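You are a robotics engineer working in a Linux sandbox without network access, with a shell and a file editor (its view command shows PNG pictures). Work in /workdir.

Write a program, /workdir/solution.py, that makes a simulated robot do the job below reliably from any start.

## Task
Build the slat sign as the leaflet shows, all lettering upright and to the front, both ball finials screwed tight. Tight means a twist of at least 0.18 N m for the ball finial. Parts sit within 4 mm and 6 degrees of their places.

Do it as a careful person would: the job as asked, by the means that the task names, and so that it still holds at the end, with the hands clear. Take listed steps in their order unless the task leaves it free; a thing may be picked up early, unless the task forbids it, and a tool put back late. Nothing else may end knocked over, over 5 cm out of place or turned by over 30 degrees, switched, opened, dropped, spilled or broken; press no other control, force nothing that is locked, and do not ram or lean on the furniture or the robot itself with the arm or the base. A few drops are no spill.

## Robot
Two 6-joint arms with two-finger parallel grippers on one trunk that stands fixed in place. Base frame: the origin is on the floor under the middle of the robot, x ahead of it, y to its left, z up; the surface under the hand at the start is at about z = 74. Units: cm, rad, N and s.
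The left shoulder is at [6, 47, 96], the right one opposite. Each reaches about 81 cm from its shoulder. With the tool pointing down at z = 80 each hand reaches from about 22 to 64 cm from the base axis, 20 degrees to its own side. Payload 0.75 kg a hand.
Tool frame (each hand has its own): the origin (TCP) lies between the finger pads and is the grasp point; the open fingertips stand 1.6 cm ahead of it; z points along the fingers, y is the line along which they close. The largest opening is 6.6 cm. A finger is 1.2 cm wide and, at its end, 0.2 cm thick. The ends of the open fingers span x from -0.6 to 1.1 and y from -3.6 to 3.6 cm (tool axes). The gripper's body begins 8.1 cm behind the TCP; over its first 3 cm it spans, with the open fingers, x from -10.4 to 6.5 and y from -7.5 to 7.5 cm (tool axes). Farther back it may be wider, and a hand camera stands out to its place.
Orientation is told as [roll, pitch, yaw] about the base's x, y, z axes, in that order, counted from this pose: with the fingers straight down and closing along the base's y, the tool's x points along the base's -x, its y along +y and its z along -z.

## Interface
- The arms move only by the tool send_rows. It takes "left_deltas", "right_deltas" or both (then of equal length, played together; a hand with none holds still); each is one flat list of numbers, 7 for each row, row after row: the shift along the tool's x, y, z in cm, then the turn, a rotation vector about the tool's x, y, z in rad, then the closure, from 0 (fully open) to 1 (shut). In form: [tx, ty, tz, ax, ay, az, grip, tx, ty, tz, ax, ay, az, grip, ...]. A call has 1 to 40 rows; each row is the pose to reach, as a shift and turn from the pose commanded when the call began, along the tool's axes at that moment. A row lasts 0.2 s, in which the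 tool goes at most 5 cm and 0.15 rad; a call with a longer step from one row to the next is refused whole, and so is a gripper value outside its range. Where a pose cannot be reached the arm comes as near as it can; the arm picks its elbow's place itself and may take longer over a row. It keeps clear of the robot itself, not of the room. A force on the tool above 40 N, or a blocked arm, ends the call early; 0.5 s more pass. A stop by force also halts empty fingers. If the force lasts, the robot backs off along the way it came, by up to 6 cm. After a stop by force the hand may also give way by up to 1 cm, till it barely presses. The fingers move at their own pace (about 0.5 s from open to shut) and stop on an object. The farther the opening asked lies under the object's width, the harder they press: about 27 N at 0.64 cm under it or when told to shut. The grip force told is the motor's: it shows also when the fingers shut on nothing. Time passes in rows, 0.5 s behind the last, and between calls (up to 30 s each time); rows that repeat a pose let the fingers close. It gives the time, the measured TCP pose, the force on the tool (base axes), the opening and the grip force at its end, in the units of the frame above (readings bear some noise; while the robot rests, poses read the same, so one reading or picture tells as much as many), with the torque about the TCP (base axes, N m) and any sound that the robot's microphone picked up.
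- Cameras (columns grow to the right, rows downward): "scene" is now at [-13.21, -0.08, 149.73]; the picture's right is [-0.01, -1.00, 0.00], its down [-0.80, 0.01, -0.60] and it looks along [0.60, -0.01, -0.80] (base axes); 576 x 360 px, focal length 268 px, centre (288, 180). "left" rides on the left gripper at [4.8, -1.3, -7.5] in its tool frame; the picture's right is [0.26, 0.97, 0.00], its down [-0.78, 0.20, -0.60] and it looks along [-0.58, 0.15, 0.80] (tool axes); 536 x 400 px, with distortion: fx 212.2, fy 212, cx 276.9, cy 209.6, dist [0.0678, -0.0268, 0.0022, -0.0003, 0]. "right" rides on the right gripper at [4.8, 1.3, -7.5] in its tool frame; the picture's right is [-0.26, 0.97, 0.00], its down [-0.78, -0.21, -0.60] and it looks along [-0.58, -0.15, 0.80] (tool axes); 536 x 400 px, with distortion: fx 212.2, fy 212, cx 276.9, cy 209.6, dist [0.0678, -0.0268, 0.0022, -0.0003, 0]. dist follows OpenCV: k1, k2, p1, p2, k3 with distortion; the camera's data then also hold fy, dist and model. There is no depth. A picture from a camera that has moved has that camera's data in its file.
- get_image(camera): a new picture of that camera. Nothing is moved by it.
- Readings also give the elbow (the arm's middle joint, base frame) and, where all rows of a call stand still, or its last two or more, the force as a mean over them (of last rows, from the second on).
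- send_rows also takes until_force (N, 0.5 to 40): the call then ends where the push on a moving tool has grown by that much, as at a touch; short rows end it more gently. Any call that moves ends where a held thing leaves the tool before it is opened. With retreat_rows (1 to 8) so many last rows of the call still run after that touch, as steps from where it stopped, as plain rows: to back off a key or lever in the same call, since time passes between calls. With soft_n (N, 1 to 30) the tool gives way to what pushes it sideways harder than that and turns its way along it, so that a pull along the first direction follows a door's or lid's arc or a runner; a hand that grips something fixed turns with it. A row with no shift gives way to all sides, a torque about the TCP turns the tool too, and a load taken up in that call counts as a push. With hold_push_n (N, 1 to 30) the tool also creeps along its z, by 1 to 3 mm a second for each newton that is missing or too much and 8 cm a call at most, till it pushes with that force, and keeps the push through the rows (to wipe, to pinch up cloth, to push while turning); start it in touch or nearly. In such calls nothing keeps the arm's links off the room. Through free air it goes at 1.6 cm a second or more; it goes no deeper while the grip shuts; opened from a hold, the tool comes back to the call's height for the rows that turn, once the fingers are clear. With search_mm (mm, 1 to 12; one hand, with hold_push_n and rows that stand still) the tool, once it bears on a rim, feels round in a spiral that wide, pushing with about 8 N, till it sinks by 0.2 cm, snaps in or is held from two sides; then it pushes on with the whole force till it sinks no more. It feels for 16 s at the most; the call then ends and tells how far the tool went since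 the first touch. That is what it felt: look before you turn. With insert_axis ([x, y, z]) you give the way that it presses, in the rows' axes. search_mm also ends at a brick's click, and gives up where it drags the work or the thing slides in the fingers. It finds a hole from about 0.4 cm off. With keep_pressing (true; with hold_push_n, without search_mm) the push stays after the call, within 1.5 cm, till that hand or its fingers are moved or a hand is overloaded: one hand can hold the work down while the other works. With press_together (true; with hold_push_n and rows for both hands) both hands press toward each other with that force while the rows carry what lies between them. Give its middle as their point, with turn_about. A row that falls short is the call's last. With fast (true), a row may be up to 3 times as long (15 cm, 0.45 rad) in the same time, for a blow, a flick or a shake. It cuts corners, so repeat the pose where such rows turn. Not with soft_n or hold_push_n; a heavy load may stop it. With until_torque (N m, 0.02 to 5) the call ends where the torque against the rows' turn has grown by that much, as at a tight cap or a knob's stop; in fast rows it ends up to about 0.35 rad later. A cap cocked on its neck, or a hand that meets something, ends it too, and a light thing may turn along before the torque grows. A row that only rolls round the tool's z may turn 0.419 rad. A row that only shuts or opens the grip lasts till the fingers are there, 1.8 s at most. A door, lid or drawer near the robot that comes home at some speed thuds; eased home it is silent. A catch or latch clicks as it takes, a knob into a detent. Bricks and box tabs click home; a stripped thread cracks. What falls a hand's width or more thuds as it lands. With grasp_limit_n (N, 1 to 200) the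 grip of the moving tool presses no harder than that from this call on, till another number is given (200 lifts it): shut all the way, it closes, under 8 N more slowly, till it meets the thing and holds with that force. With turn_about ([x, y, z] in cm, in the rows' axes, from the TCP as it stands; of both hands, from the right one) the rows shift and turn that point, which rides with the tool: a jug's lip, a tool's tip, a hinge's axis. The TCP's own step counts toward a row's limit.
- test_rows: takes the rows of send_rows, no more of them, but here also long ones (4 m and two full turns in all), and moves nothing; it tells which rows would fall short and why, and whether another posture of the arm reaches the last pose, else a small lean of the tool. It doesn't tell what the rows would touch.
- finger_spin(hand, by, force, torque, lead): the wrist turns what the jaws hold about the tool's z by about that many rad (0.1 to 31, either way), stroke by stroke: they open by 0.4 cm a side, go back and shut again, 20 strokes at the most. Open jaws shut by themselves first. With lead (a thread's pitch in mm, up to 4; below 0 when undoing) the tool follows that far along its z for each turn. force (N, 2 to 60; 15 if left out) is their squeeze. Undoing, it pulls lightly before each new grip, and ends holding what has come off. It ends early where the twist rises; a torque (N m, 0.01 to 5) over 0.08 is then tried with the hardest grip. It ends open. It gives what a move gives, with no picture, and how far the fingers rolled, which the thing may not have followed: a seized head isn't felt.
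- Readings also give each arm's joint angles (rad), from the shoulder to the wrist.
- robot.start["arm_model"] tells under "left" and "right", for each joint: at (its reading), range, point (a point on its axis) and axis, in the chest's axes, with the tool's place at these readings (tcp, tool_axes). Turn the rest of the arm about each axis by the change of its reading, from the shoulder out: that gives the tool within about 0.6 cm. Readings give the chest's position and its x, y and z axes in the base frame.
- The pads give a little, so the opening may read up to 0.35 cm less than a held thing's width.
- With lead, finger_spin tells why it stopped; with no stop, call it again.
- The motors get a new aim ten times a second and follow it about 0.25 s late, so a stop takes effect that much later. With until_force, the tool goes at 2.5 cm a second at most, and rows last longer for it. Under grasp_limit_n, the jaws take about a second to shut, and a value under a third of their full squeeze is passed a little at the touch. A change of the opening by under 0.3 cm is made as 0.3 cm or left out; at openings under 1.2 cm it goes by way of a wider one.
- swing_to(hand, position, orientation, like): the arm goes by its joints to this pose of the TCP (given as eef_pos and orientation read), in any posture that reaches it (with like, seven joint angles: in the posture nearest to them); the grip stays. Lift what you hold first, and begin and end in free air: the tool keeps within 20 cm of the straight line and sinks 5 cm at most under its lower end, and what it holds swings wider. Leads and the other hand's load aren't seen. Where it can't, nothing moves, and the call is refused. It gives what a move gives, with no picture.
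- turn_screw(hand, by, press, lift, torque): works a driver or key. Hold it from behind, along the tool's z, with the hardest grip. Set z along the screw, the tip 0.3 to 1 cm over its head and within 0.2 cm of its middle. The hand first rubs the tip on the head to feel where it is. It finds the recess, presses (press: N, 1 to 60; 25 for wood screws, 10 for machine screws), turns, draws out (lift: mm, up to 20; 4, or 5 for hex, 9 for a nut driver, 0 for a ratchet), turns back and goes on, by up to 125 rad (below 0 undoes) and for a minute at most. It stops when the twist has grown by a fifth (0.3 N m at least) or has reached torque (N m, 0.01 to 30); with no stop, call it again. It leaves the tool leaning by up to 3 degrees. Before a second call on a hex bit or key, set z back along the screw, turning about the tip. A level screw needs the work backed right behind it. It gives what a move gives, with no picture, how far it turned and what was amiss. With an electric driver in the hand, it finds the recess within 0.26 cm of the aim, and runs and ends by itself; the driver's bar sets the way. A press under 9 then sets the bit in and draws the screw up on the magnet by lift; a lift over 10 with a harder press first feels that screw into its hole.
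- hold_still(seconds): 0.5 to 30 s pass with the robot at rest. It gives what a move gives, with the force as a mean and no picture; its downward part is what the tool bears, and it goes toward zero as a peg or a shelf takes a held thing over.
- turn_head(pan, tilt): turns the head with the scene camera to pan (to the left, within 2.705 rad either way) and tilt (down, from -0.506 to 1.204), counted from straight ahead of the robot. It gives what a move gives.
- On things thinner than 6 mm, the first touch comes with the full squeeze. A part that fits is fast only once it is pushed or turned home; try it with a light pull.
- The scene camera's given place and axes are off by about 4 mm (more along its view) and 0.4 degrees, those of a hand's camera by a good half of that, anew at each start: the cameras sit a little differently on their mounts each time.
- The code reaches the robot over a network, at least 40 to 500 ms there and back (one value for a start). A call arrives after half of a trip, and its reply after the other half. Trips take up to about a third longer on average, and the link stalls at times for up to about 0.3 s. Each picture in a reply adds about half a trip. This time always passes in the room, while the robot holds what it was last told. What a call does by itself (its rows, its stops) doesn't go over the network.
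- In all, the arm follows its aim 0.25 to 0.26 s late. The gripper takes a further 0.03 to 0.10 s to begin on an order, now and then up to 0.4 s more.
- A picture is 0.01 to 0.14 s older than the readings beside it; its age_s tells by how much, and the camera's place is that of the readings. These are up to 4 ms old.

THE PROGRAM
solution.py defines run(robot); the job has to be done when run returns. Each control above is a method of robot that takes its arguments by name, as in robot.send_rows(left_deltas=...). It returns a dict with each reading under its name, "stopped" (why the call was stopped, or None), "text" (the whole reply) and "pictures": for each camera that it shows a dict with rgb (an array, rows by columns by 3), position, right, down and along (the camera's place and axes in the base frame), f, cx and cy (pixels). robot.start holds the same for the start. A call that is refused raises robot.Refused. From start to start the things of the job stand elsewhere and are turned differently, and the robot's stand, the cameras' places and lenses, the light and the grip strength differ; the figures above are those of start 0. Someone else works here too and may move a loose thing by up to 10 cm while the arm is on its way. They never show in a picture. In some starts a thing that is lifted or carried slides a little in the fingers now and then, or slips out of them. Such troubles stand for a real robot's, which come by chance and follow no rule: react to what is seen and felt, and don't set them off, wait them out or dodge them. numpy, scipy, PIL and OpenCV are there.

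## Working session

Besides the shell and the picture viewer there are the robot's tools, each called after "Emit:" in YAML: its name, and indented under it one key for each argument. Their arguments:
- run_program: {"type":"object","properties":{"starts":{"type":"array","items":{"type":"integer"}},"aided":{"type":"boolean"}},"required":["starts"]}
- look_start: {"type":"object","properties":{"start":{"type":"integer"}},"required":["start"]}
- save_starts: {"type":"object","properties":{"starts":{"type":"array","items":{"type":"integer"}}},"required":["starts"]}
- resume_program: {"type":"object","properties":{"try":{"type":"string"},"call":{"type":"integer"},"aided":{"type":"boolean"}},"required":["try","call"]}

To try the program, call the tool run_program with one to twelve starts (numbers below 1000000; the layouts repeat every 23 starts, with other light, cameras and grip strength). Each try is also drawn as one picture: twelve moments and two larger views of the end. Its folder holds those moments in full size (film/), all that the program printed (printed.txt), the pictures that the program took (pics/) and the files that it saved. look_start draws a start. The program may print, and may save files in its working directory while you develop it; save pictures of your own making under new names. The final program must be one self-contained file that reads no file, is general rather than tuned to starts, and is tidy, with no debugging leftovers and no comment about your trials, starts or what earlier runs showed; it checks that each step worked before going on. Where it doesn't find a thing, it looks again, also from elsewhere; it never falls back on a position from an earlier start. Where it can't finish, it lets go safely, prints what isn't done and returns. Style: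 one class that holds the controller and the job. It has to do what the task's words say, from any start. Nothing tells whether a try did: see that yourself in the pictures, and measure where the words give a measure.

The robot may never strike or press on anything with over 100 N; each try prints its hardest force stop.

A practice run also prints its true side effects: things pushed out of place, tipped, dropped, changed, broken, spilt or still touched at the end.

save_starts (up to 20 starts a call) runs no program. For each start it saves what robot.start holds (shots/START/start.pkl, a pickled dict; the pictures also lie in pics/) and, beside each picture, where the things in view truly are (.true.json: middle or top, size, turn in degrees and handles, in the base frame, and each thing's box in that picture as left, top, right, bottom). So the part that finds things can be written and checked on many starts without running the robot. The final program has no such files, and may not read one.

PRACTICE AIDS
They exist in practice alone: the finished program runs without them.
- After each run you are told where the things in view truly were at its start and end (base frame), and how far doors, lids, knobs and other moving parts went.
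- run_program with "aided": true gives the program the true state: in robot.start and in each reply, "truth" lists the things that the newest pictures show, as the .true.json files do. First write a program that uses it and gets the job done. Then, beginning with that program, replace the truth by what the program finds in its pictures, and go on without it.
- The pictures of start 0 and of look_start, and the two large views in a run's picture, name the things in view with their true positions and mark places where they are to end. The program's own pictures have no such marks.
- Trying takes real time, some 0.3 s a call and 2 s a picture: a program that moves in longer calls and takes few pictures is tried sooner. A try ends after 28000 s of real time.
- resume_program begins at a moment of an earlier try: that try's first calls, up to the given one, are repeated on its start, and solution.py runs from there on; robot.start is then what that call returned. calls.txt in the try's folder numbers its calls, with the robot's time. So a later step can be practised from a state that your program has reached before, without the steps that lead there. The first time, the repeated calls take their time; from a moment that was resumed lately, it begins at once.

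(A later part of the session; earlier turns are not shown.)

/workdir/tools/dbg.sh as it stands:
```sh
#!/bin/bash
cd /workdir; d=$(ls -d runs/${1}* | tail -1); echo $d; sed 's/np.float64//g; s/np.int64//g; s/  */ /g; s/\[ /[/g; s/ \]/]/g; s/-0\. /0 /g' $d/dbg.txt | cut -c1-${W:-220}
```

```bash
cd /workdir; ls runs | tail -15; W=200 tools/dbg.sh 040_start1/ 2>/dev/null | tail -5; sed 's/np.float64//g; s/np.int64//g; s/  */ /g; s/\[ /[/g; s/ \]/]/g; s/-0\. /0 /g' runs/040_start1/dbg.txt | cut -c1-230 | awk '/checkpoint 3 /{p=1} p' | head -90
```

```text
038_start3
038_start4
039_start1
040_start1
040_start11
040_start12
040_start13
040_start14
040_start15
040_start2
040_start5
040_start6
040_start7
040_start8
040_start9
runs/040_start1/v0378.jpg
== checkpoint 3 call 240 cpu 39
plan green slat left 193 [3.8 0. 1.7 0. 2.67 0.] 4.4 20.245
# 244 near green slat 11 (2, array([0.77, 0.75, 0.8 , 0.77, 0.93]), array([101, 108, 82, 33, 136]))
# 246 near green slat 4.5 (2, array([0.66, 0.65, 0.62, 0.67, 0.86]), array([65, 67, 75, 49, 111]))
take green slat left short [-0.06 0.05 -0.02] width 0.71 20.2
# 254 held 0.71 [0.25 0 1.6 0. 0. -0.] (0, array([0.76]), array([47]))
# 256 seen 2 [[-0.09, 0.15, 21.86], [-0.13, 0.11, 22.96]] [2.51 1.32 1.29] (0, array([0.69, 0. , 0.75]), array([49, 0, 44]))
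vantage [0.94 1.37] [(1), (20.0), (70.0), (180.0), (14)]
# 260 seen 3 [[-0.32, 0.27, 21.61], [-0.36, 0.03, 22.71]] [1.02 0.77 0.38] (7, array([0.73, 0.71, 0.78]), array([116, 137, 138]))
# 262 seen 3 [[0.02, 0.09, 20.78], [-0.03, 0.0, 21.96]] [0.99 0.78 0.35] (1, array([0.69, 0.7 , 0.79]), array([139, 137, 141]))
 path [0. 0.23 -0.15] [2.5, -1.9, 4.0]
 path [-0.02 0.07 0.03] [2.3, -2.4, 4.3]
 path [0.1 -0.22 0.46] [4.2, -7.4, 1.1]
 path [0.09 0.01 0.19] [1.4, -0.9, 1.2]
# 267 seen 2 [[-0.19, -0.08, 15.59], [-0.24, -0.12, 16.79]] [1.9 1.07 1.99] (8, array([0.29, 0.71, 0.78]), array([112, 95, 139]))
in 0 [2.31 1.11]
# 269 seen 2 [[-0.36, 0.03, 21.53], [-0.37, -0.15, 22.19]] [2.04 1.23 2.04] (6, array([0.23, 0.63, 0.78]), array([127, 138, 141]))
# 275 seen 2 [[0.1, 0.02, 20.61], [0.06, -0.02, 21.79]] [2.05 1.26 2.06] (3, array([0.24, 0.62, 0.78]), array([128, 137, 142]))
 path [-0.08 -0.04 -0.12] [3.0, -6.0, 1.7]
 path [0.14 0.02 -0.07] [0.0, -0.8, 2.1]
 path [0.16 -0.18 0.07] [4.2, -8.6, 0.7]
 path [0 -0.06 -0.11] [0.0, -0.4, 2.3]
# 280 seen 2 [[-0.25, 0.05, 15.76], [-0.32, -0.1, 17.23]] [2.56 1.37 2.81] (6, array([0.35, 0.72, 0.8]), array([127, 110, 139]))
in 1 [2.14 0.67]
vantage [1.14 1.46] [(1), (119.99999999999999), (70.0), (180.0), (14)]
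# 284 seen 2 [[-0.63, 0.24, 22.52], [-0.66, 0.1, 23.61]] [2.6 1.38 2.82] (7, array([0.11, 0.75, 0.72]), array([55, 159, 174]))
# 290 seen 2 [[-0.01, -0.01, 20.67], [-0.06, -0.05, 21.85]] [2.6 1.38 2.83] (3, array([0.1 , 0.67, 0.72]), array([60, 155, 176]))
 path [-0.03 0.01 0.02] [1.0, -4.0, 1.1]
 path [-0.01 0.06 0.06] [1.9, -1.9, 2.4]
 path [0.08 -0.13 0.24] [3.5, -6.9, 0.0]
 path [0.1 0.01 0.05] [2.5, -2.5, 1.9]
# 295 seen 2 [[-0.19, -0.17, 15.65], [-0.25, -0.05, 17.02]] [3.01 1.47 3.41] (5, array([0.25, 0.84, 0.72]), array([63, 88, 176]))
in 2 [2.25 0.88]
# 297 seen 2 [[-0.36, 0.09, 21.9], [-0.39, -0.08, 22.81]] [3.1 1.52 3.41] (4, array([0.16, 0.7 , 0.72]), array([63, 152, 177]))
# 299 seen 2 [[0.04, -0.04, 20.71], [-0.01, -0.07, 21.94]] [3.09 1.52 3.42] (4, array([0.15, 0.68, 0.72]), array([62, 151, 177]))
 path [-0.11 0.09 -0.15] [0.6, -3.5, 2.1]
 path [-0.01 -0.07 0.04] [1.0, -0.7, 2.3]
 path [0.03 -0.12 0.2] [3.7, -7.5, -0.2]
 path [-0.02 0. -0.04] [0.1, -1.0, 2.8]
# 304 seen 2 [[-0.19, 0.07, 15.67], [-0.25, -0.01, 17.18]] [3.43 1.6 3.91] (2, array([0.24, 0.76, 0.72]), array([67, 84, 177]))
in 3 [2.23 0.72]
vantage [1.01 1.8] [(1), (20.0), (55.0), (180.0), (14)]
# 308 seen 2 [[-0.38, 0.28, 22.01], [-0.41, 0.07, 23.13]] [3.44 1.63 3.9] (3, array([0.3 , 0.74, 0.7]), array([183, 170, 93]))
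# 312 seen 2 [[0.06, 0.04, 20.79], [0.04, -0.02, 21.67]] [3.42 1.64 3.9] (3, array([0.28, 0.69, 0.71]), array([185, 169, 93]))
 path [0.02 0.03 0.01] [3.6, -5.9, 1.0]
 path [0.01 0.09 -0.05] [1.3, -1.0, 3.0]
 path [0.05 0.02 -0.02] [3.1, -7.8, 1.0]
 path [0 -0.01 0.15] [1.1, -3.0, 0.7]
# 317 seen 2 [[-0.2, 0.1, 15.69], [-0.24, -0.09, 16.77]] [3.74 1.71 4.33] (4, array([0.36, 0.65, 0.67]), array([111, 132, 91]))
in 4 [2.21 1.13]
# 319 seen 2 [[-0.27, 0.14, 21.79], [-0.29, -0.08, 22.47]] [3.78 1.77 4.33] (6, array([0.31, 0.7 , 0.71]), array([177, 168, 93]))
# 326 seen 2 [[0.03, 0.01, 20.75], [-0.01, 0.01, 21.89]] [3.77 1.77 4.33] (3, array([0.32, 0.68, 0.73]), array([191, 166, 93]))
 path [-0.17 0.02 -0.25] [-0.1, -2.0, 2.4]
 path [0.01 0 -0.2] [-0.1, -1.4, 2.1]
 path [-0.1 -0.03 -0.05] [4.2, -7.1, -0.6]
 path [-0.07 0.04 -0.17] [1.5, -2.9, 1.8]
# 331 seen 2 [[-0.16, 0.01, 15.93], [-0.21, 0.12, 17.18]] [4.06 1.83 4.73] (6, array([0.35, 0.69, 0.76]), array([117, 143, 77]))
in 5 [1.97 0.72]
vantage [1.11 1.67] [(1), (40.0), (70.0), (0.0), (14)]
# 334 seen 2 [[-0.32, 0.19, 21.76], [-0.34, 0.12, 22.64]] [4.11 1.88 4.73] (11, array([0.4 , 0.66, 0.48]), array([72, 133, 59]))
# 340 seen 2 [[-0.03, 0.06, 20.62], [-0.07, 0.07, 21.81]] [4.11 1.87 4.73] (4, array([0.32, 0.61, 0.51]), array([82, 119, 56]))
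 path [-0.02 0.04 -0.19] [2.2, -5.6, 0.8]
 path [-0.01 -0.04 -0.14] [1.1, -0.7, 2.4]
 path [0.02 -0.01 0.03] [3.3, -6.6, 0.9]
 path [-0.02 -0.02 -0.06] [1.1, -3.5, 1.6]
# 345 seen 2 [[-0.21, 0.06, 15.72], [-0.28, -0.01, 17.16]] [4.37 1.92 5.09] (4, array([0.34, 0.67, 0.48]), array([96, 85, 49]))
in 6 [2.18 0.74]
# 347 seen 2 [[-0.45, 0.05, 21.87], [-0.48, -0.07, 22.81]] [4.42 1.98 5.09] (2, array([0.39, 0.66, 0.51]), array([108, 122, 53]))
# 349 seen 2 [[0.03, -0.01, 20.72], [-0.01, -0.01, 21.9]] [4.41 1.97 5.1] (1, array([0.29, 0.61, 0.53]), array([115, 120, 53]))
 path [0.01 0.03 -0.17] [0.0, -1.0, 1.2]
 path [-0.04 -0.07 -0.14] [0.6, -1.4, 2.5]
 path [0.09 -0.12 0.06] [3.3, -8.0, 0.4]
 path [-0.04 -0.03 -0.1] [0.4, -1.6, 2.9]
# 354 seen 2 [[-0.23, 0.11, 15.94], [-0.26, -0.01, 17.03]] [4.65 2.01 5.43] (7, array([0.4 , 0.65, 0.52]), array([109, 87, 38]))
in 7 [1.96 0.87]
vantage [1.07 1.79] [(1), (20.0), (70.0), (180.0), (14)]
# 358 seen 2 [[-0.32, 0.15, 22.14], [-0.34, 0.0, 22.91]] [4.69 2.07 5.43] (2, array([0.2 , 0.74, 0.78]), array([89, 148, 137]))
# 362 seen 2 [[0.02, 0.04, 20.58], [-0.02, -0.05, 21.8]] [4.67 2.06 5.43] (1, array([0.26, 0.66, 0.77]), array([105, 142, 137]))
 path [0.03 -0.06 -0.06] [2.5, -6.1, 1.5]
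 path [0.06 -0.12 -0.05] [0.6, -0.4, 1.4]
 path [0.1 0.03 -0.01] [3.3, -6.8, -0.5]
 path [0.1 -0.09 0.] [1.3, -4.0, 1.7]
# 367 seen 2 [[-0.28, -0.0, 15.69], [-0.34, -0.18, 17.08]] [4.91 2.11 5.75] (4, array([0.39, 0.69, 0.76]), array([115, 127, 137]))
in 8 [2.21 0.82]
# 369 seen 2 [[-0.49, 0.06, 21.89], [-0.52, -0.23, 22.87]] [4.94 2.17 5.75] (4, array([0.21, 0.7 , 0.78]), array([73, 146, 138]))
# 373 seen 2 [[0.0, -0.02, 20.71], [-0.03, -0.04, 21.82]] [4.93 2.16 5.75] (2, array([0.29, 0.6 , 0.77]), array([127, 147, 138]))
 path [0.04 -0.03 -0.12] [3.3, -6.7, 1.7]
 path [0. 0.07 -0.04] [0.9, -1.1, 2.1]
 path [0.13 0.01 -0.03] [2.7, -7.9, 1.4]
 path [0.05 0.03 -0.07] [1.3, -2.7, 1.9]
```

```bash
cd /workdir && cat > tools/d.sh <<'E'
#!/bin/bash
# d.sh RUNDIR  -> compact dbg.txt
sed 's/np.float64//g; s/np.int64//g; s/array//g; s/  */ /g; s/\[ /[/g; s/ \]/]/g; s/-0\. /0 /g' /workdir/runs/$1/dbg.txt | cut -c1-${W:-200}
E
chmod +x tools/d.sh; cat tools/mont.py; python tools/mont.py tmp/m.png 2 runs/040_start1/v0262.jpg runs/040_start1/v0267.jpg runs/040_start1/v0269.jpg runs/040_start1/v0312.jpg
```

```text
import sys, cv2, numpy as np
def mont(ims, cols, out=None, labels=None):
    h=max(i.shape[0] for i in ims); w=max(i.shape[1] for i in ims)
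    rows=(len(ims)+cols-1)//cols
    M=np.zeros((rows*h,cols*w,3),np.uint8)
    for k,i in enumerate(ims):
        if i.ndim==2: i=cv2.cvtColor(i,cv2.COLOR_GRAY2BGR)
        r,c=divmod(k,cols); M[r*h:r*h+i.shape[0],c*w:c*w+i.shape[1]]=i
        if labels: cv2.putText(M,str(labels[k]),(c*w+3,r*h+14),0,0.45,(0,255,255),1)
    if out: cv2.imwrite(out,M)
    return M
if __name__=='__main__':
    out=sys.argv[1]; cols=int(sys.argv[2]); s=float(sys.argv[3])
    fs=sys.argv[4:]
    ims=[cv2.resize(cv2.imread(f),None,fx=s,fy=s,interpolation=cv2.INTER_CUBIC if s>1 else cv2.INTER_AREA) for f in fs]
    mont(ims,cols,out,[f.split('/')[-1] for f in fs])Traceback (most recent call last):
  File "/workdir/tools/mont.py", line 13, in <module>
    out=sys.argv[1]; cols=int(sys.argv[2]); s=float(sys.argv[3])
                                              ~~~~~^^^^^^^^^^^^^
ValueError: could not convert string to float: 'runs/040_start1/v0262.jpg'
```

```bash
cd /workdir && python tools/mont.py tmp/m.png 2 0.8 runs/040_start1/v0262.jpg runs/040_start1/v0267.jpg runs/040_start1/v0269.jpg runs/040_start1/v0312.jpg
```

```text
(no output)
```

View /workdir/tmp/m.png

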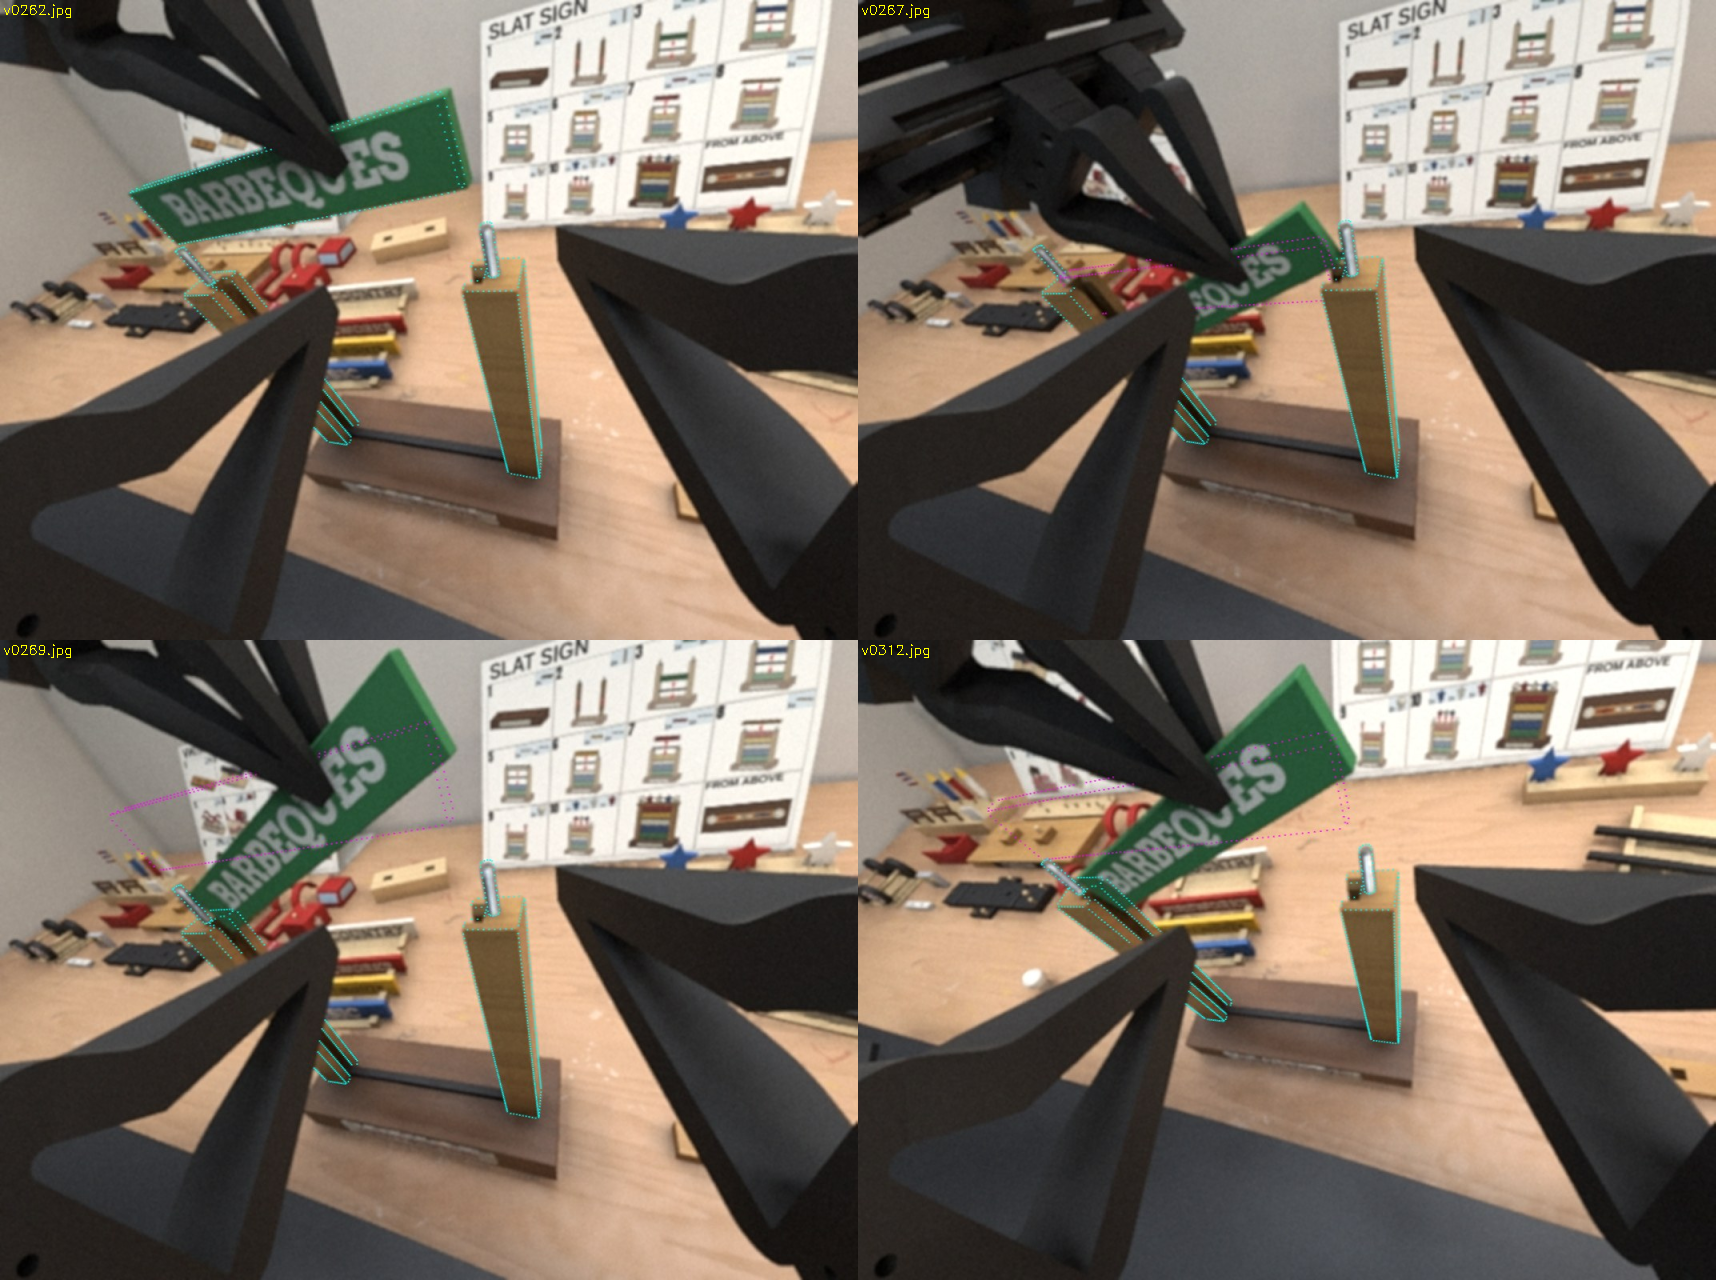

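```bash
cd /workdir && tools/d.sh 040_start2 | awk '/checkpoint haul/{p=1} p' | head -60; echo ------; tools/d.sh 040_start8 | awk '/checkpoint 1 /{p=1} p' | head -50
```

```text
== checkpoint haul call 132 cpu 26
foot [30.98 -0.49 74. -93.82]
plan post left 176 [0.7 0. 10. 0. 2.44 0.] 0.0 2.899
# 137 near post 11 (11, ([0.81, 0.63]), ([93, 23]))
# 139 near post 4.5 (3, ([0.87, 0.76]), ([98, 14]))
take post left short [-0.02 -0.03 0.06] width 2.35 25.6
# 147 held 2.35 [0.26 0 1.59 0.01 -0.02 -0.] (0, ([0.94]), ([74]))
# 149 seen 2 [[-0.31, -0.01, 3.87]] [1.81 0.56 2.23] (1, ([0.95, 0.96]), ([72, 56]))
vantage [0.72 1.1] [(1), (20.0), (55.0), (0.0), (23)]
# 153 seen 2 [[-0.55, -0.24, 3.83]] [0.55 0.38 0.73] (4, ([0.77, 0.58]), ([393, 454]))
# 158 seen 2 [[-0.03, -0.02, 2.9]] [0.46 0.44 0.61] (2, ([0.71, 0.59]), ([385, 445]))
 path [-0.19 0.82 -1.31] [-0.9, 0.3, 13.2]
# 160 seen 2 [[0.06, 0.1, 2.88]] [0.6 1.21 0.75] (5, ([0.71, 0.59]), ([387, 445]))
in 0 [-0.38]
# 162 seen 1 [[-0.67, -0.47, 3.87]] [0.83 1.32 0.89] (2, ([0.37, 0.62]), ([395, 449]))
# 171 seen 2 [[0.09, -0.05, 2.87]] [0.51 0.93 0.69] (10, ([0.61, 0.6]), ([391, 443]))
# 175 seen 2 [[0.05, -0.0, 2.91]] [0.44 0.82 0.63] (3, ([0.66, 0.61]), ([390, 444]))
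 path [-0.2 0.87 -1.37] [-1.1, -0.3, 13.4]
# 177 seen 2 [[0.18, 0.15, 2.89]] [0.57 1.29 0.75] (4, ([0.71, 0.6]), ([390, 445]))
in 1 [-0.39]
vantage [0.64 0.82] [(0), (100.0), (40.0), (180.0), (18)]
# 180 seen 2 [[-0.38, 0.05, 4.03]] [0.51 0.34 0.65] (11, ([0.8 , 0.67]), ([104, 167]))
# 189 seen 2 [[-0.02, 0.03, 2.86]] [0.53 0.3 0.73] (1, ([0.84, 0.66]), ([120, 159]))
 path [-0.19 0.98 -1.3] [0.6, 0.5, 13.1]
# 191 seen 2 [[0.33, 0.22, 2.9]] [0.84 0.36 1.21] (3, ([0.79, 0.71]), ([115, 149]))
in 2 [-0.4]
# 193 seen 2 [[-0.28, -0.11, 3.89]] [0.64 0.32 1.12] (2, ([0.84, 0.68]), ([106, 166]))
# 199 seen 2 [[0.05, -0.01, 2.87]] [0.64 0.31 1.06] (1, ([0.86, 0.66]), ([122, 159]))
 path [-0.22 0.88 -1.38] [-1.5, 0.6, 12.6]
# 201 seen 2 [[0.37, 0.26, 2.91]] [0.9 0.36 1.27] (2, ([0.82, 0.71]), ([121, 149]))
in 3 [-0.41]
vantage [0.74 1.06] [(0), (0.0), (55.0), (0.0), (23)]
# 205 seen 1 [[-0.08, 0.09, 4.3]] [1.09 0.7 1.35] (1, ([0.4 , 0.57]), ([79, 447]))
# 210 seen 2 [[0.29, 0.06, 3.02]] [0.54 0.71 0.55] (10, ([0.62, 0.6]), ([83, 437]))
# 218 seen 2 [[0.02, 0.04, 2.96]] [0.48 0.74 0.53] (1, ([0.71, 0.61]), ([82, 437]))
 path [-0.19 0.93 -1.43] [0.8, 0.5, 13.8]
# 220 seen 2 [[0.1, 0.22, 2.98]] [0.53 1.21 0.58] (5, ([0.74, 0.61]), ([81, 437]))
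in 4 [-0.48]
# 222 seen 1 [[-0.62, -0.24, 3.94]] [0.8 1.31 0.79] (3, ([0.26, 0.61]), ([82, 446]))
# 228 seen 1 [[0.02, 0.02, 2.96]] [0.94 1.37 0.92] (5, ([0.38, 0.6]), ([83, 438]))
 path [-0.23 0.87 -1.44] [-1.2, 1.1, 15.1]
# 230 seen 2 [[0.44, 0.24, 2.96]] [0.52 1.48 0.62] (2, ([0.73, 0.61]), ([80, 438]))
in 5 [-0.46]
vantage [0.71 0.86] [(1), (100.0), (40.0), (90.0), (23)]
# 233 seen 2 [[-0.08, -0.04, 4.07]] [0.68 0.38 0.74] (12, ([0.83, 0.67]), ([217, 129]))
# 236 seen 2 [[-0.0, 0.01, 2.91]] [0.74 0.35 0.85] (0, ([0.84, 0.67]), ([232, 124]))
 path [-0.18 0.97 -1.36] [-1.9, 0.6, 15.0]
# 238 seen 2 [[0.46, 0.17, 2.9]] [1.3 0.39 1.38] (3, ([0.86, 0.71]), ([230, 115]))
in 6 [-0.4]
# 240 seen 2 [[-0.23, -0.28, 3.79]] [1.18 0.38 1.36] (1, ([0.85, 0.67]), ([217, 129]))
# 242 seen 2 [[0.01, 0.0, 2.91]] [1.11 0.36 1.37] (1, ([0.85, 0.67]), ([230, 124]))
 path [-0.15 0.85 -1.4] [-2.1, 0.9, 15.1]
# 244 seen 2 [[0.39, 0.14, 2.9]] [1.4 0.41 1.57] (2, ([0.86, 0.72]), ([226, 113]))
in 7 [-0.4]
vantage [0.74 1.08] [(1), (20.0), (55.0), (0.0), (23)]
# 247 seen 2 [[0.07, -0.05, 4.0]] [0.48 0.59 0.67] (7, ([0.69, 0.61]), ([398, 457]))
# 251 seen 2 [[0.05, -0.02, 2.93]] [0.46 0.65 0.59] (1, ([0.73, 0.61]), ([393, 454]))
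 path [-0.26 0.97 -1.45] [-2.0, 0.5, 15.2]
# 253 seen 2 [[0.19, 0.13, 2.96]] [0.63 1.25 0.75] (6, ([0.71, 0.62]), ([389, 450]))
in 8 [-0.46]
------
== checkpoint 1 call 157 cpu 27
plan post left 335 [0 -0.7 12. 1.52 1.52 -0.97] 0.0 7.714
# 163 near post 11 (0, ([0.93]), ([68]))
# 165 near post 4.5 (0, ([0.91]), ([84]))
take post left short [-0.1 -0.07 0.09] width 2.3 33.4
# 173 held 2.3 [0.3 0.04 1.49 0.02 -0.02 -0.] (3, ([0.47]), ([83]))
# 175 seen 1 [[-0.27, -1.35, 5.72]] [2.12 3.85 2.36] (0, ([0.47, 0.]), ([84, 0]))
vantage [0.72 1.03] [(1), (140.0), (40.0), (0.0), (23)]
# 178 seen 2 [[-0.2, -1.63, 5.33]] [0.61 0.98 0.8] (6, ([0.6 , 0.85]), ([260, 224]))
# 187 seen 1 [[-0.36, -0.71, 5.2]] [0.72 1.03 0.85] (2, ([0.27, 0.82]), ([255, 233]))
# 196 seen 2 [[-0.15, -1.02, 4.98]] [0.52 0.91 0.68] (4, ([0.47, 0.82]), ([254, 230]))
# 205 seen 1 [[-0.22, -0.26, 3.87]] [0.73 1.02 0.81] (3, ([0.27, 0.82]), ([247, 231]))
# 214 seen 1 [[-0.35, -0.07, 3.55]] [0.82 1.07 0.87] (2, ([0.23, 0.83]), ([246, 229]))
 path [-0.4 0.38 -0.28] [-0.3, -5.3, 27.1]
# 216 seen 2 [[-0.21, -1.55, 1.81]] [0.63 1.06 0.88] (8, ([0.76, 0.87]), ([221, 224]))
in 0 [0.69]
down [1.5, 2.9, 27.1] [[-0.49, -2.74, 1.34]]
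push [1.7, -1.3, 29.1] [[-0.36, -2.48, -0.01]]
# 221 send_rows left hand out of reach, approached as far as the arm can: row 1 (row 1: the arm would meet the robot's body; short by 1.6 cm and 0.0 rad)
vantage [0.41 0.43] [(1), (200.0), (40.0), (90.0), (23)]
# 223 send_rows left hand out of reach, approached as far as the arm can: row 1 (row 1: the arm is stretched; short by 0.8 cm and 0.035 rad)
# 224 seen 1 [[-0.0, -0.0, -0.0]] [0.3 0.3 0.5] (1, ([0. , 0.85]), ([0, 97]))
after [0 0. 0 0. 0 0.]
== checkpoint 2 call 224 cpu 30
plan spacer right 206 [-3.8 0. 0.15 -3.05 0. 0.73] 7.2 29.286
# 225 send_rows left hand out of reach, approached as far as the arm can: row 25 (row 25: the arm is stretched; short by 1.7 cm and 0.017 rad)
# 229 near spacer 11 (8, ([0.77, 0.77, 0.77, 0.69, 0.91]), ([90, 93, 102, 69, 41]))
# 231 near spacer 4.5 (2, ([0.83, 0.7 , 0.69, 0.6 , 0.83]), ([22, 69, 65, 72, 47]))
take spacer right short [-0.01 -0.05 -0.01] width 0.67 33.3
# 237 held 0.67 [0.26 0 1.62 0.01 -0.01 0.] (0, ([0.82]), ([45]))
# 239 seen 2 [[-0.15, 0.04, 23.7], [-0.19, 0.12, 22.58]] [2.4 1. 1.2] (1, ([0.76, 0.78, 0.]), ([46, 59, 0]))
vantage [1.32 2.04] [(0), (320.0), (40.0), (0.0), (23)]
# 241 send_rows left hand out of reach, approached as far as the arm can: row 7 (row 7: the arm is stretched; short by 0.9 cm and 0.017 rad)
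# 243 seen 0 [[-0.03, -0.22, 23.62], [-0.06, -0.1, 22.54]] [2.45 1.12 1.22] None
# 252 seen 0 [[0.0, 0.15, 22.81], [-0.05, 0.0, 21.53]] [2.51 1.24 1.25] None
# 254 seen 0 [[0.05, 0.07, 22.66], [0.0, -0.08, 21.39]] [2.55 1.32 1.26] None
 path [0. -0.01 -0.08] [0.7, 1.6, 2.6]
 path [0.1 0.01 -0.1] [0.3, 0.1, 1.7]
 path [0.03 0.08 -0.02] [2.2, 5.6, 0.0]
 path [0.08 0. -0.07] [-0.3, -0.3, 1.8]
# 259 seen 0 [[0.27, -0.04, 18.04], [0.19, -0.13, 16.47]] [2.94 1.5 2.3] None
in 0 [0.66 2.23]
# 261 seen 0 [[0.47, -0.19, 23.63], [0.44, -0.32, 22.6]] [3.1 1.77 2.31] None
# 268 seen 0 [[0.05, 0.06, 22.82], [-0.0, -0.02, 21.49]] [3.12 1.78 2.31] None
 path [0.14 -0.1 0.02] [-0.7, 0.1, 3.1]
 path [0.05 -0.04 0.07] [0.4, 0.7, 1.8]
 path [0.05 -0.01 0.03] [3.3, 6.7, -0.7]
 path [-0.11 -0.03 -0.01] [-0.5, 1.3, 1.6]
# 273 seen 0 [[0.22, 0.08, 17.98], [0.14, 0.14, 16.41]] [3.4 1.81 3.] None
in 1 [0.72 2.29]
```

```bash
cd /workdir && for s in 5 12 9; do echo "--- $s"; tools/d.sh 040_start$s | awk '/checkpoint 7 /{p=1} p' | head -24; done; for s in 11 14; do echo "--- $s"; tools/d.sh 040_start$s | head -30; done
```

```text
--- 5
== checkpoint 7 call 390 cpu 57
plan white slat left 165 [3. 0. 1.7 0. 2.88 0.] 0.2 3.147
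# 394 NOT SEEN white slat 11 (1, ([0.04, 0.97, 0.92]), ([31, 156, 161]))
sought slat rack [40.36 25.37 74. -80.12]
plan white slat left 165 [3. 0. 1.7 0. 2.88 0.] 0.2 3.147
# 400 NOT SEEN white slat 11 (1, ([0.05, 0.97, 0.91]), ([36, 155, 156]))
sought slat rack [40.38 25.4 74. -80.13]
plan white slat left 165 [3. 0. 1.7 0. 2.88 0.] 0.2 3.147
# 406 NOT SEEN white slat 11 (1, ([0.04, 0.96, 0.93]), ([32, 155, 161]))
sought slat rack [40.39 25.4 74. -80.12]
plan white slat left 165 [3. 0. 1.7 0. 2.88 0.] 0.2 3.147
# 412 NOT SEEN white slat 11 (1, ([0.05, 0.97, 0.93]), ([32, 156, 161]))
sought slat rack [40.38 25.38 74. -80.12]
plan white slat left 165 [3. 0. 1.7 0. 2.88 0.] 0.2 3.147
# 418 NOT SEEN white slat 11 (1, ([0.05, 0.96, 0.93]), ([38, 157, 162]))
sought slat rack [40.38 25.38 74. -80.11]
== checkpoint fail call 421 cpu 63
Traceback (most recent call last):
 File "solution.py", line 1903, in run
 try: main(r)
 ~~~~^^^
 File "solution.py", line 1920, in main
 try: b.work()
 ~~~~~~^^
--- 12
== checkpoint 7 call 437 cpu 60
plan white slat left 138 [1.5 0. 1.7 0. 2.97 0.] 0.2 2.579
# 441 NOT SEEN white slat 11 (1, ([0.06, 0.95, 0.96]), ([25, 148, 154]))
sought slat rack [43.75 26.31 74. -82.97]
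plan white slat left 138 [1.5 0. 1.7 0. 2.97 0.] 0.2 2.808
# 447 NOT SEEN white slat 11 (1, ([0.07, 0.95, 0.96]), ([30, 150, 156]))
sought slat rack [43.76 26.3 74. -82.96]
plan white slat left 138 [1.5 0. 1.7 0. 2.97 0.] 0.2 2.754
# 453 NOT SEEN white slat 11 (1, ([0.07, 0.95, 0.96]), ([34, 151, 157]))
sought slat rack [43.76 26.32 74. -82.96]
plan white slat left 138 [1.5 0. 1.7 0. 2.97 0.] 0.2 2.793
# 459 NOT SEEN white slat 11 (1, ([0.06, 0.95, 0.95]), ([25, 149, 155]))
sought slat rack [43.76 26.32 74. -82.95]
plan white slat left 138 [1.5 0. 1.7 0. 2.97 0.] 0.2 2.771
# 465 NOT SEEN white slat 11 (1, ([0.07, 0.95, 0.95]), ([34, 150, 157]))
sought slat rack [43.76 26.33 74. -82.96]
== checkpoint fail call 468 cpu 66
Traceback (most recent call last):
 File "solution.py", line 1903, in run
 try: main(r)
 ~~~~^^^
 File "solution.py", line 1920, in main
 try: b.work()
 ~~~~~~^^
--- 9
== checkpoint 7 call 454 cpu 59
== checkpoint fail call 454 cpu 59
Traceback (most recent call last):
 File "solution.py", line 1903, in run
 try: main(r)
 ~~~~^^^
 File "solution.py", line 1920, in main
 try: b.work()
 ~~~~~~^^
 File "solution.py", line 1837, in work
 self.assemble()
 ~~~~~~~~~~~~~^^
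 File "solution.py", line 1822, in assemble
 part = self.mount([part for part in parts if not among(part, self.built)], joint)
 File "solution.py", line 1674, in mount
 arm, part, hold, k = self.plan(parts, joint.seat() @ joint.ways, 3 * drops,
 ~~~~~~~~~^^^^^^^^^^^^^^^^^^^^^^^^^^^^^^^^^^^^^^^^^^^^^
 File "solution.py", line 1385, in plan
 require(options, f"no hand can take the {parts[0].name} to its place")
 ~~~~~~~^^^^^^^^^^^^^^^^^^^^^^^^^^^^^^^^^^^^^^^^^^^^^^^^^^^^^^^^^^^^^^^
 File "solution.py", line 68, in require
 raise RuntimeError(trouble)
--- 11
== checkpoint survey call 18 cpu 9
# 22 near cross rail 11 (1, ([0.85]), ([93]))
# 24 near cross rail 4.5 (1, ([0.85]), ([109]))
take cross rail left short [0.07 -0.08 0.1] width 2.31 23.0
# 30 held 2.31 [0.29 -0.02 1.58 0. 0. 0.] (1, ([0.85]), ([107]))
set cross rail [30. 38. 74. -90.] [29.97 38.01 74. -89.59]
# 42 near finial 11 (4, ([0.83]), ([25]))
# 44 near finial 4.5 (1, ([0.93]), ([28]))
take finial right short [0.2 0.14 0.36] width 2.48 22.7
# 52 held 2.48 [0.52 0.01 1.49 0. -0.01 -0.] (4, ([0.67]), ([37]))
set finial [32. -22. 74. 180.] [31.73 -22.14 74. 179.74]
# 63 near finial 11 (1, ([0.74]), ([48]))
# 65 near finial 4.5 (1, ([0.72]), ([57]))
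take finial left short [-0.01 -0.08 0.1] width 0.0 16.0
# 75 NOT SEEN finial 11 (0, ([0.16]), ([48]))
sought finial [52.07 -6.28 74. 89.99]
# 81 NOT SEEN finial 11 (2, ([0.4]), ([48]))
sought finial [52.36 -5.75 74. -0.01]
# 87 near finial 11 (1, ([0.45]), ([48]))
# 89 near finial 4.5 (1, ([0.44]), ([57]))
take finial left short [-0.03 -0.06 0.04] width 2.83 23.1
# 97 send_rows STOPPED stopped in row 5 (left hand): the held thing left the tool; the commanded pose is now the measured one
== checkpoint fail call 97 cpu 19
ast):
 File "solution.py", line 1903, in run
 try: main(r)
 ~~~~^^^
 File "solution.py", line 1920, in main
 try: b.work()
 ~~~~~~^^
--- 14
== checkpoint survey call 18 cpu 10
# 22 near cross rail 11 (1, ([0.82]), ([89]))
# 24 near cross rail 4.5 (1, ([0.82]), ([113]))
take cross rail left short [0. 0.12 0.15] width 2.33 33.2
# 37 held 2.33 [0.25 -0.02 1.56 0 0 0.01] (1, ([0.84]), ([120]))
set cross rail [28. 34. 74. -90.] [27.68 34.3 74. -90.25]
# 48 near finial 11 (2, ([0.71]), ([33]))
# 50 near finial 4.5 (3, ([0.61]), ([39]))
take finial right short [0.09 -0.05 -0.03] width 2.48 32.9
# 59 held 2.47 [0.22 -0.02 1.36 -0.01 0.01 0.] (4, ([0.66]), ([52]))
set finial [28. -32. 74. 0.] [27.9 -32.16 74. 0.1]
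# 71 near finial 11 (1, ([0.93]), ([25]))
# 73 near finial 4.5 (0, ([0.97]), ([27]))
take finial left short [-0.1 0.1 -0.04] width 2.6 32.6
# 79 held 2.6 [0.18 0. 1.5 0 0. 0.] (1, ([0.72]), ([36]))
== checkpoint fail call 79 cpu 20
Traceback (most recent call last):
 File "solution.py", line 1903, in run
 try: main(r)
 ~~~~^^^
 File "solution.py", line 1920, in main
 try: b.work()
 ~~~~~~^^
 File "solution.py", line 1832, in work
 self.clear_way()
 ~~~~~~~~~~~~~~^^
 File "solution.py", line 1465, in clear_way
 self.set_aside(self.finials[0], [self.left])
 ~~~~~~~~~~~~~~^^^^^^^^^^^^^^^^^^^^^^^^^^^^^^
 File "solution.py", line 1447, in set_aside
```

```bash
cd /workdir && python tools/mont.py tmp/m.png 3 0.6 runs/040_start2/v0158.jpg runs/040_start2/v0160.jpg runs/040_start2/v0191.jpg runs/040_start8/v0178.jpg runs/040_start8/v0196.jpg runs/040_start8/v0216.jpg runs/040_start5/v0394.jpg runs/040_start11/v0065.jpg runs/040_start11/v0089.jpg
```

```text
(no output)
```

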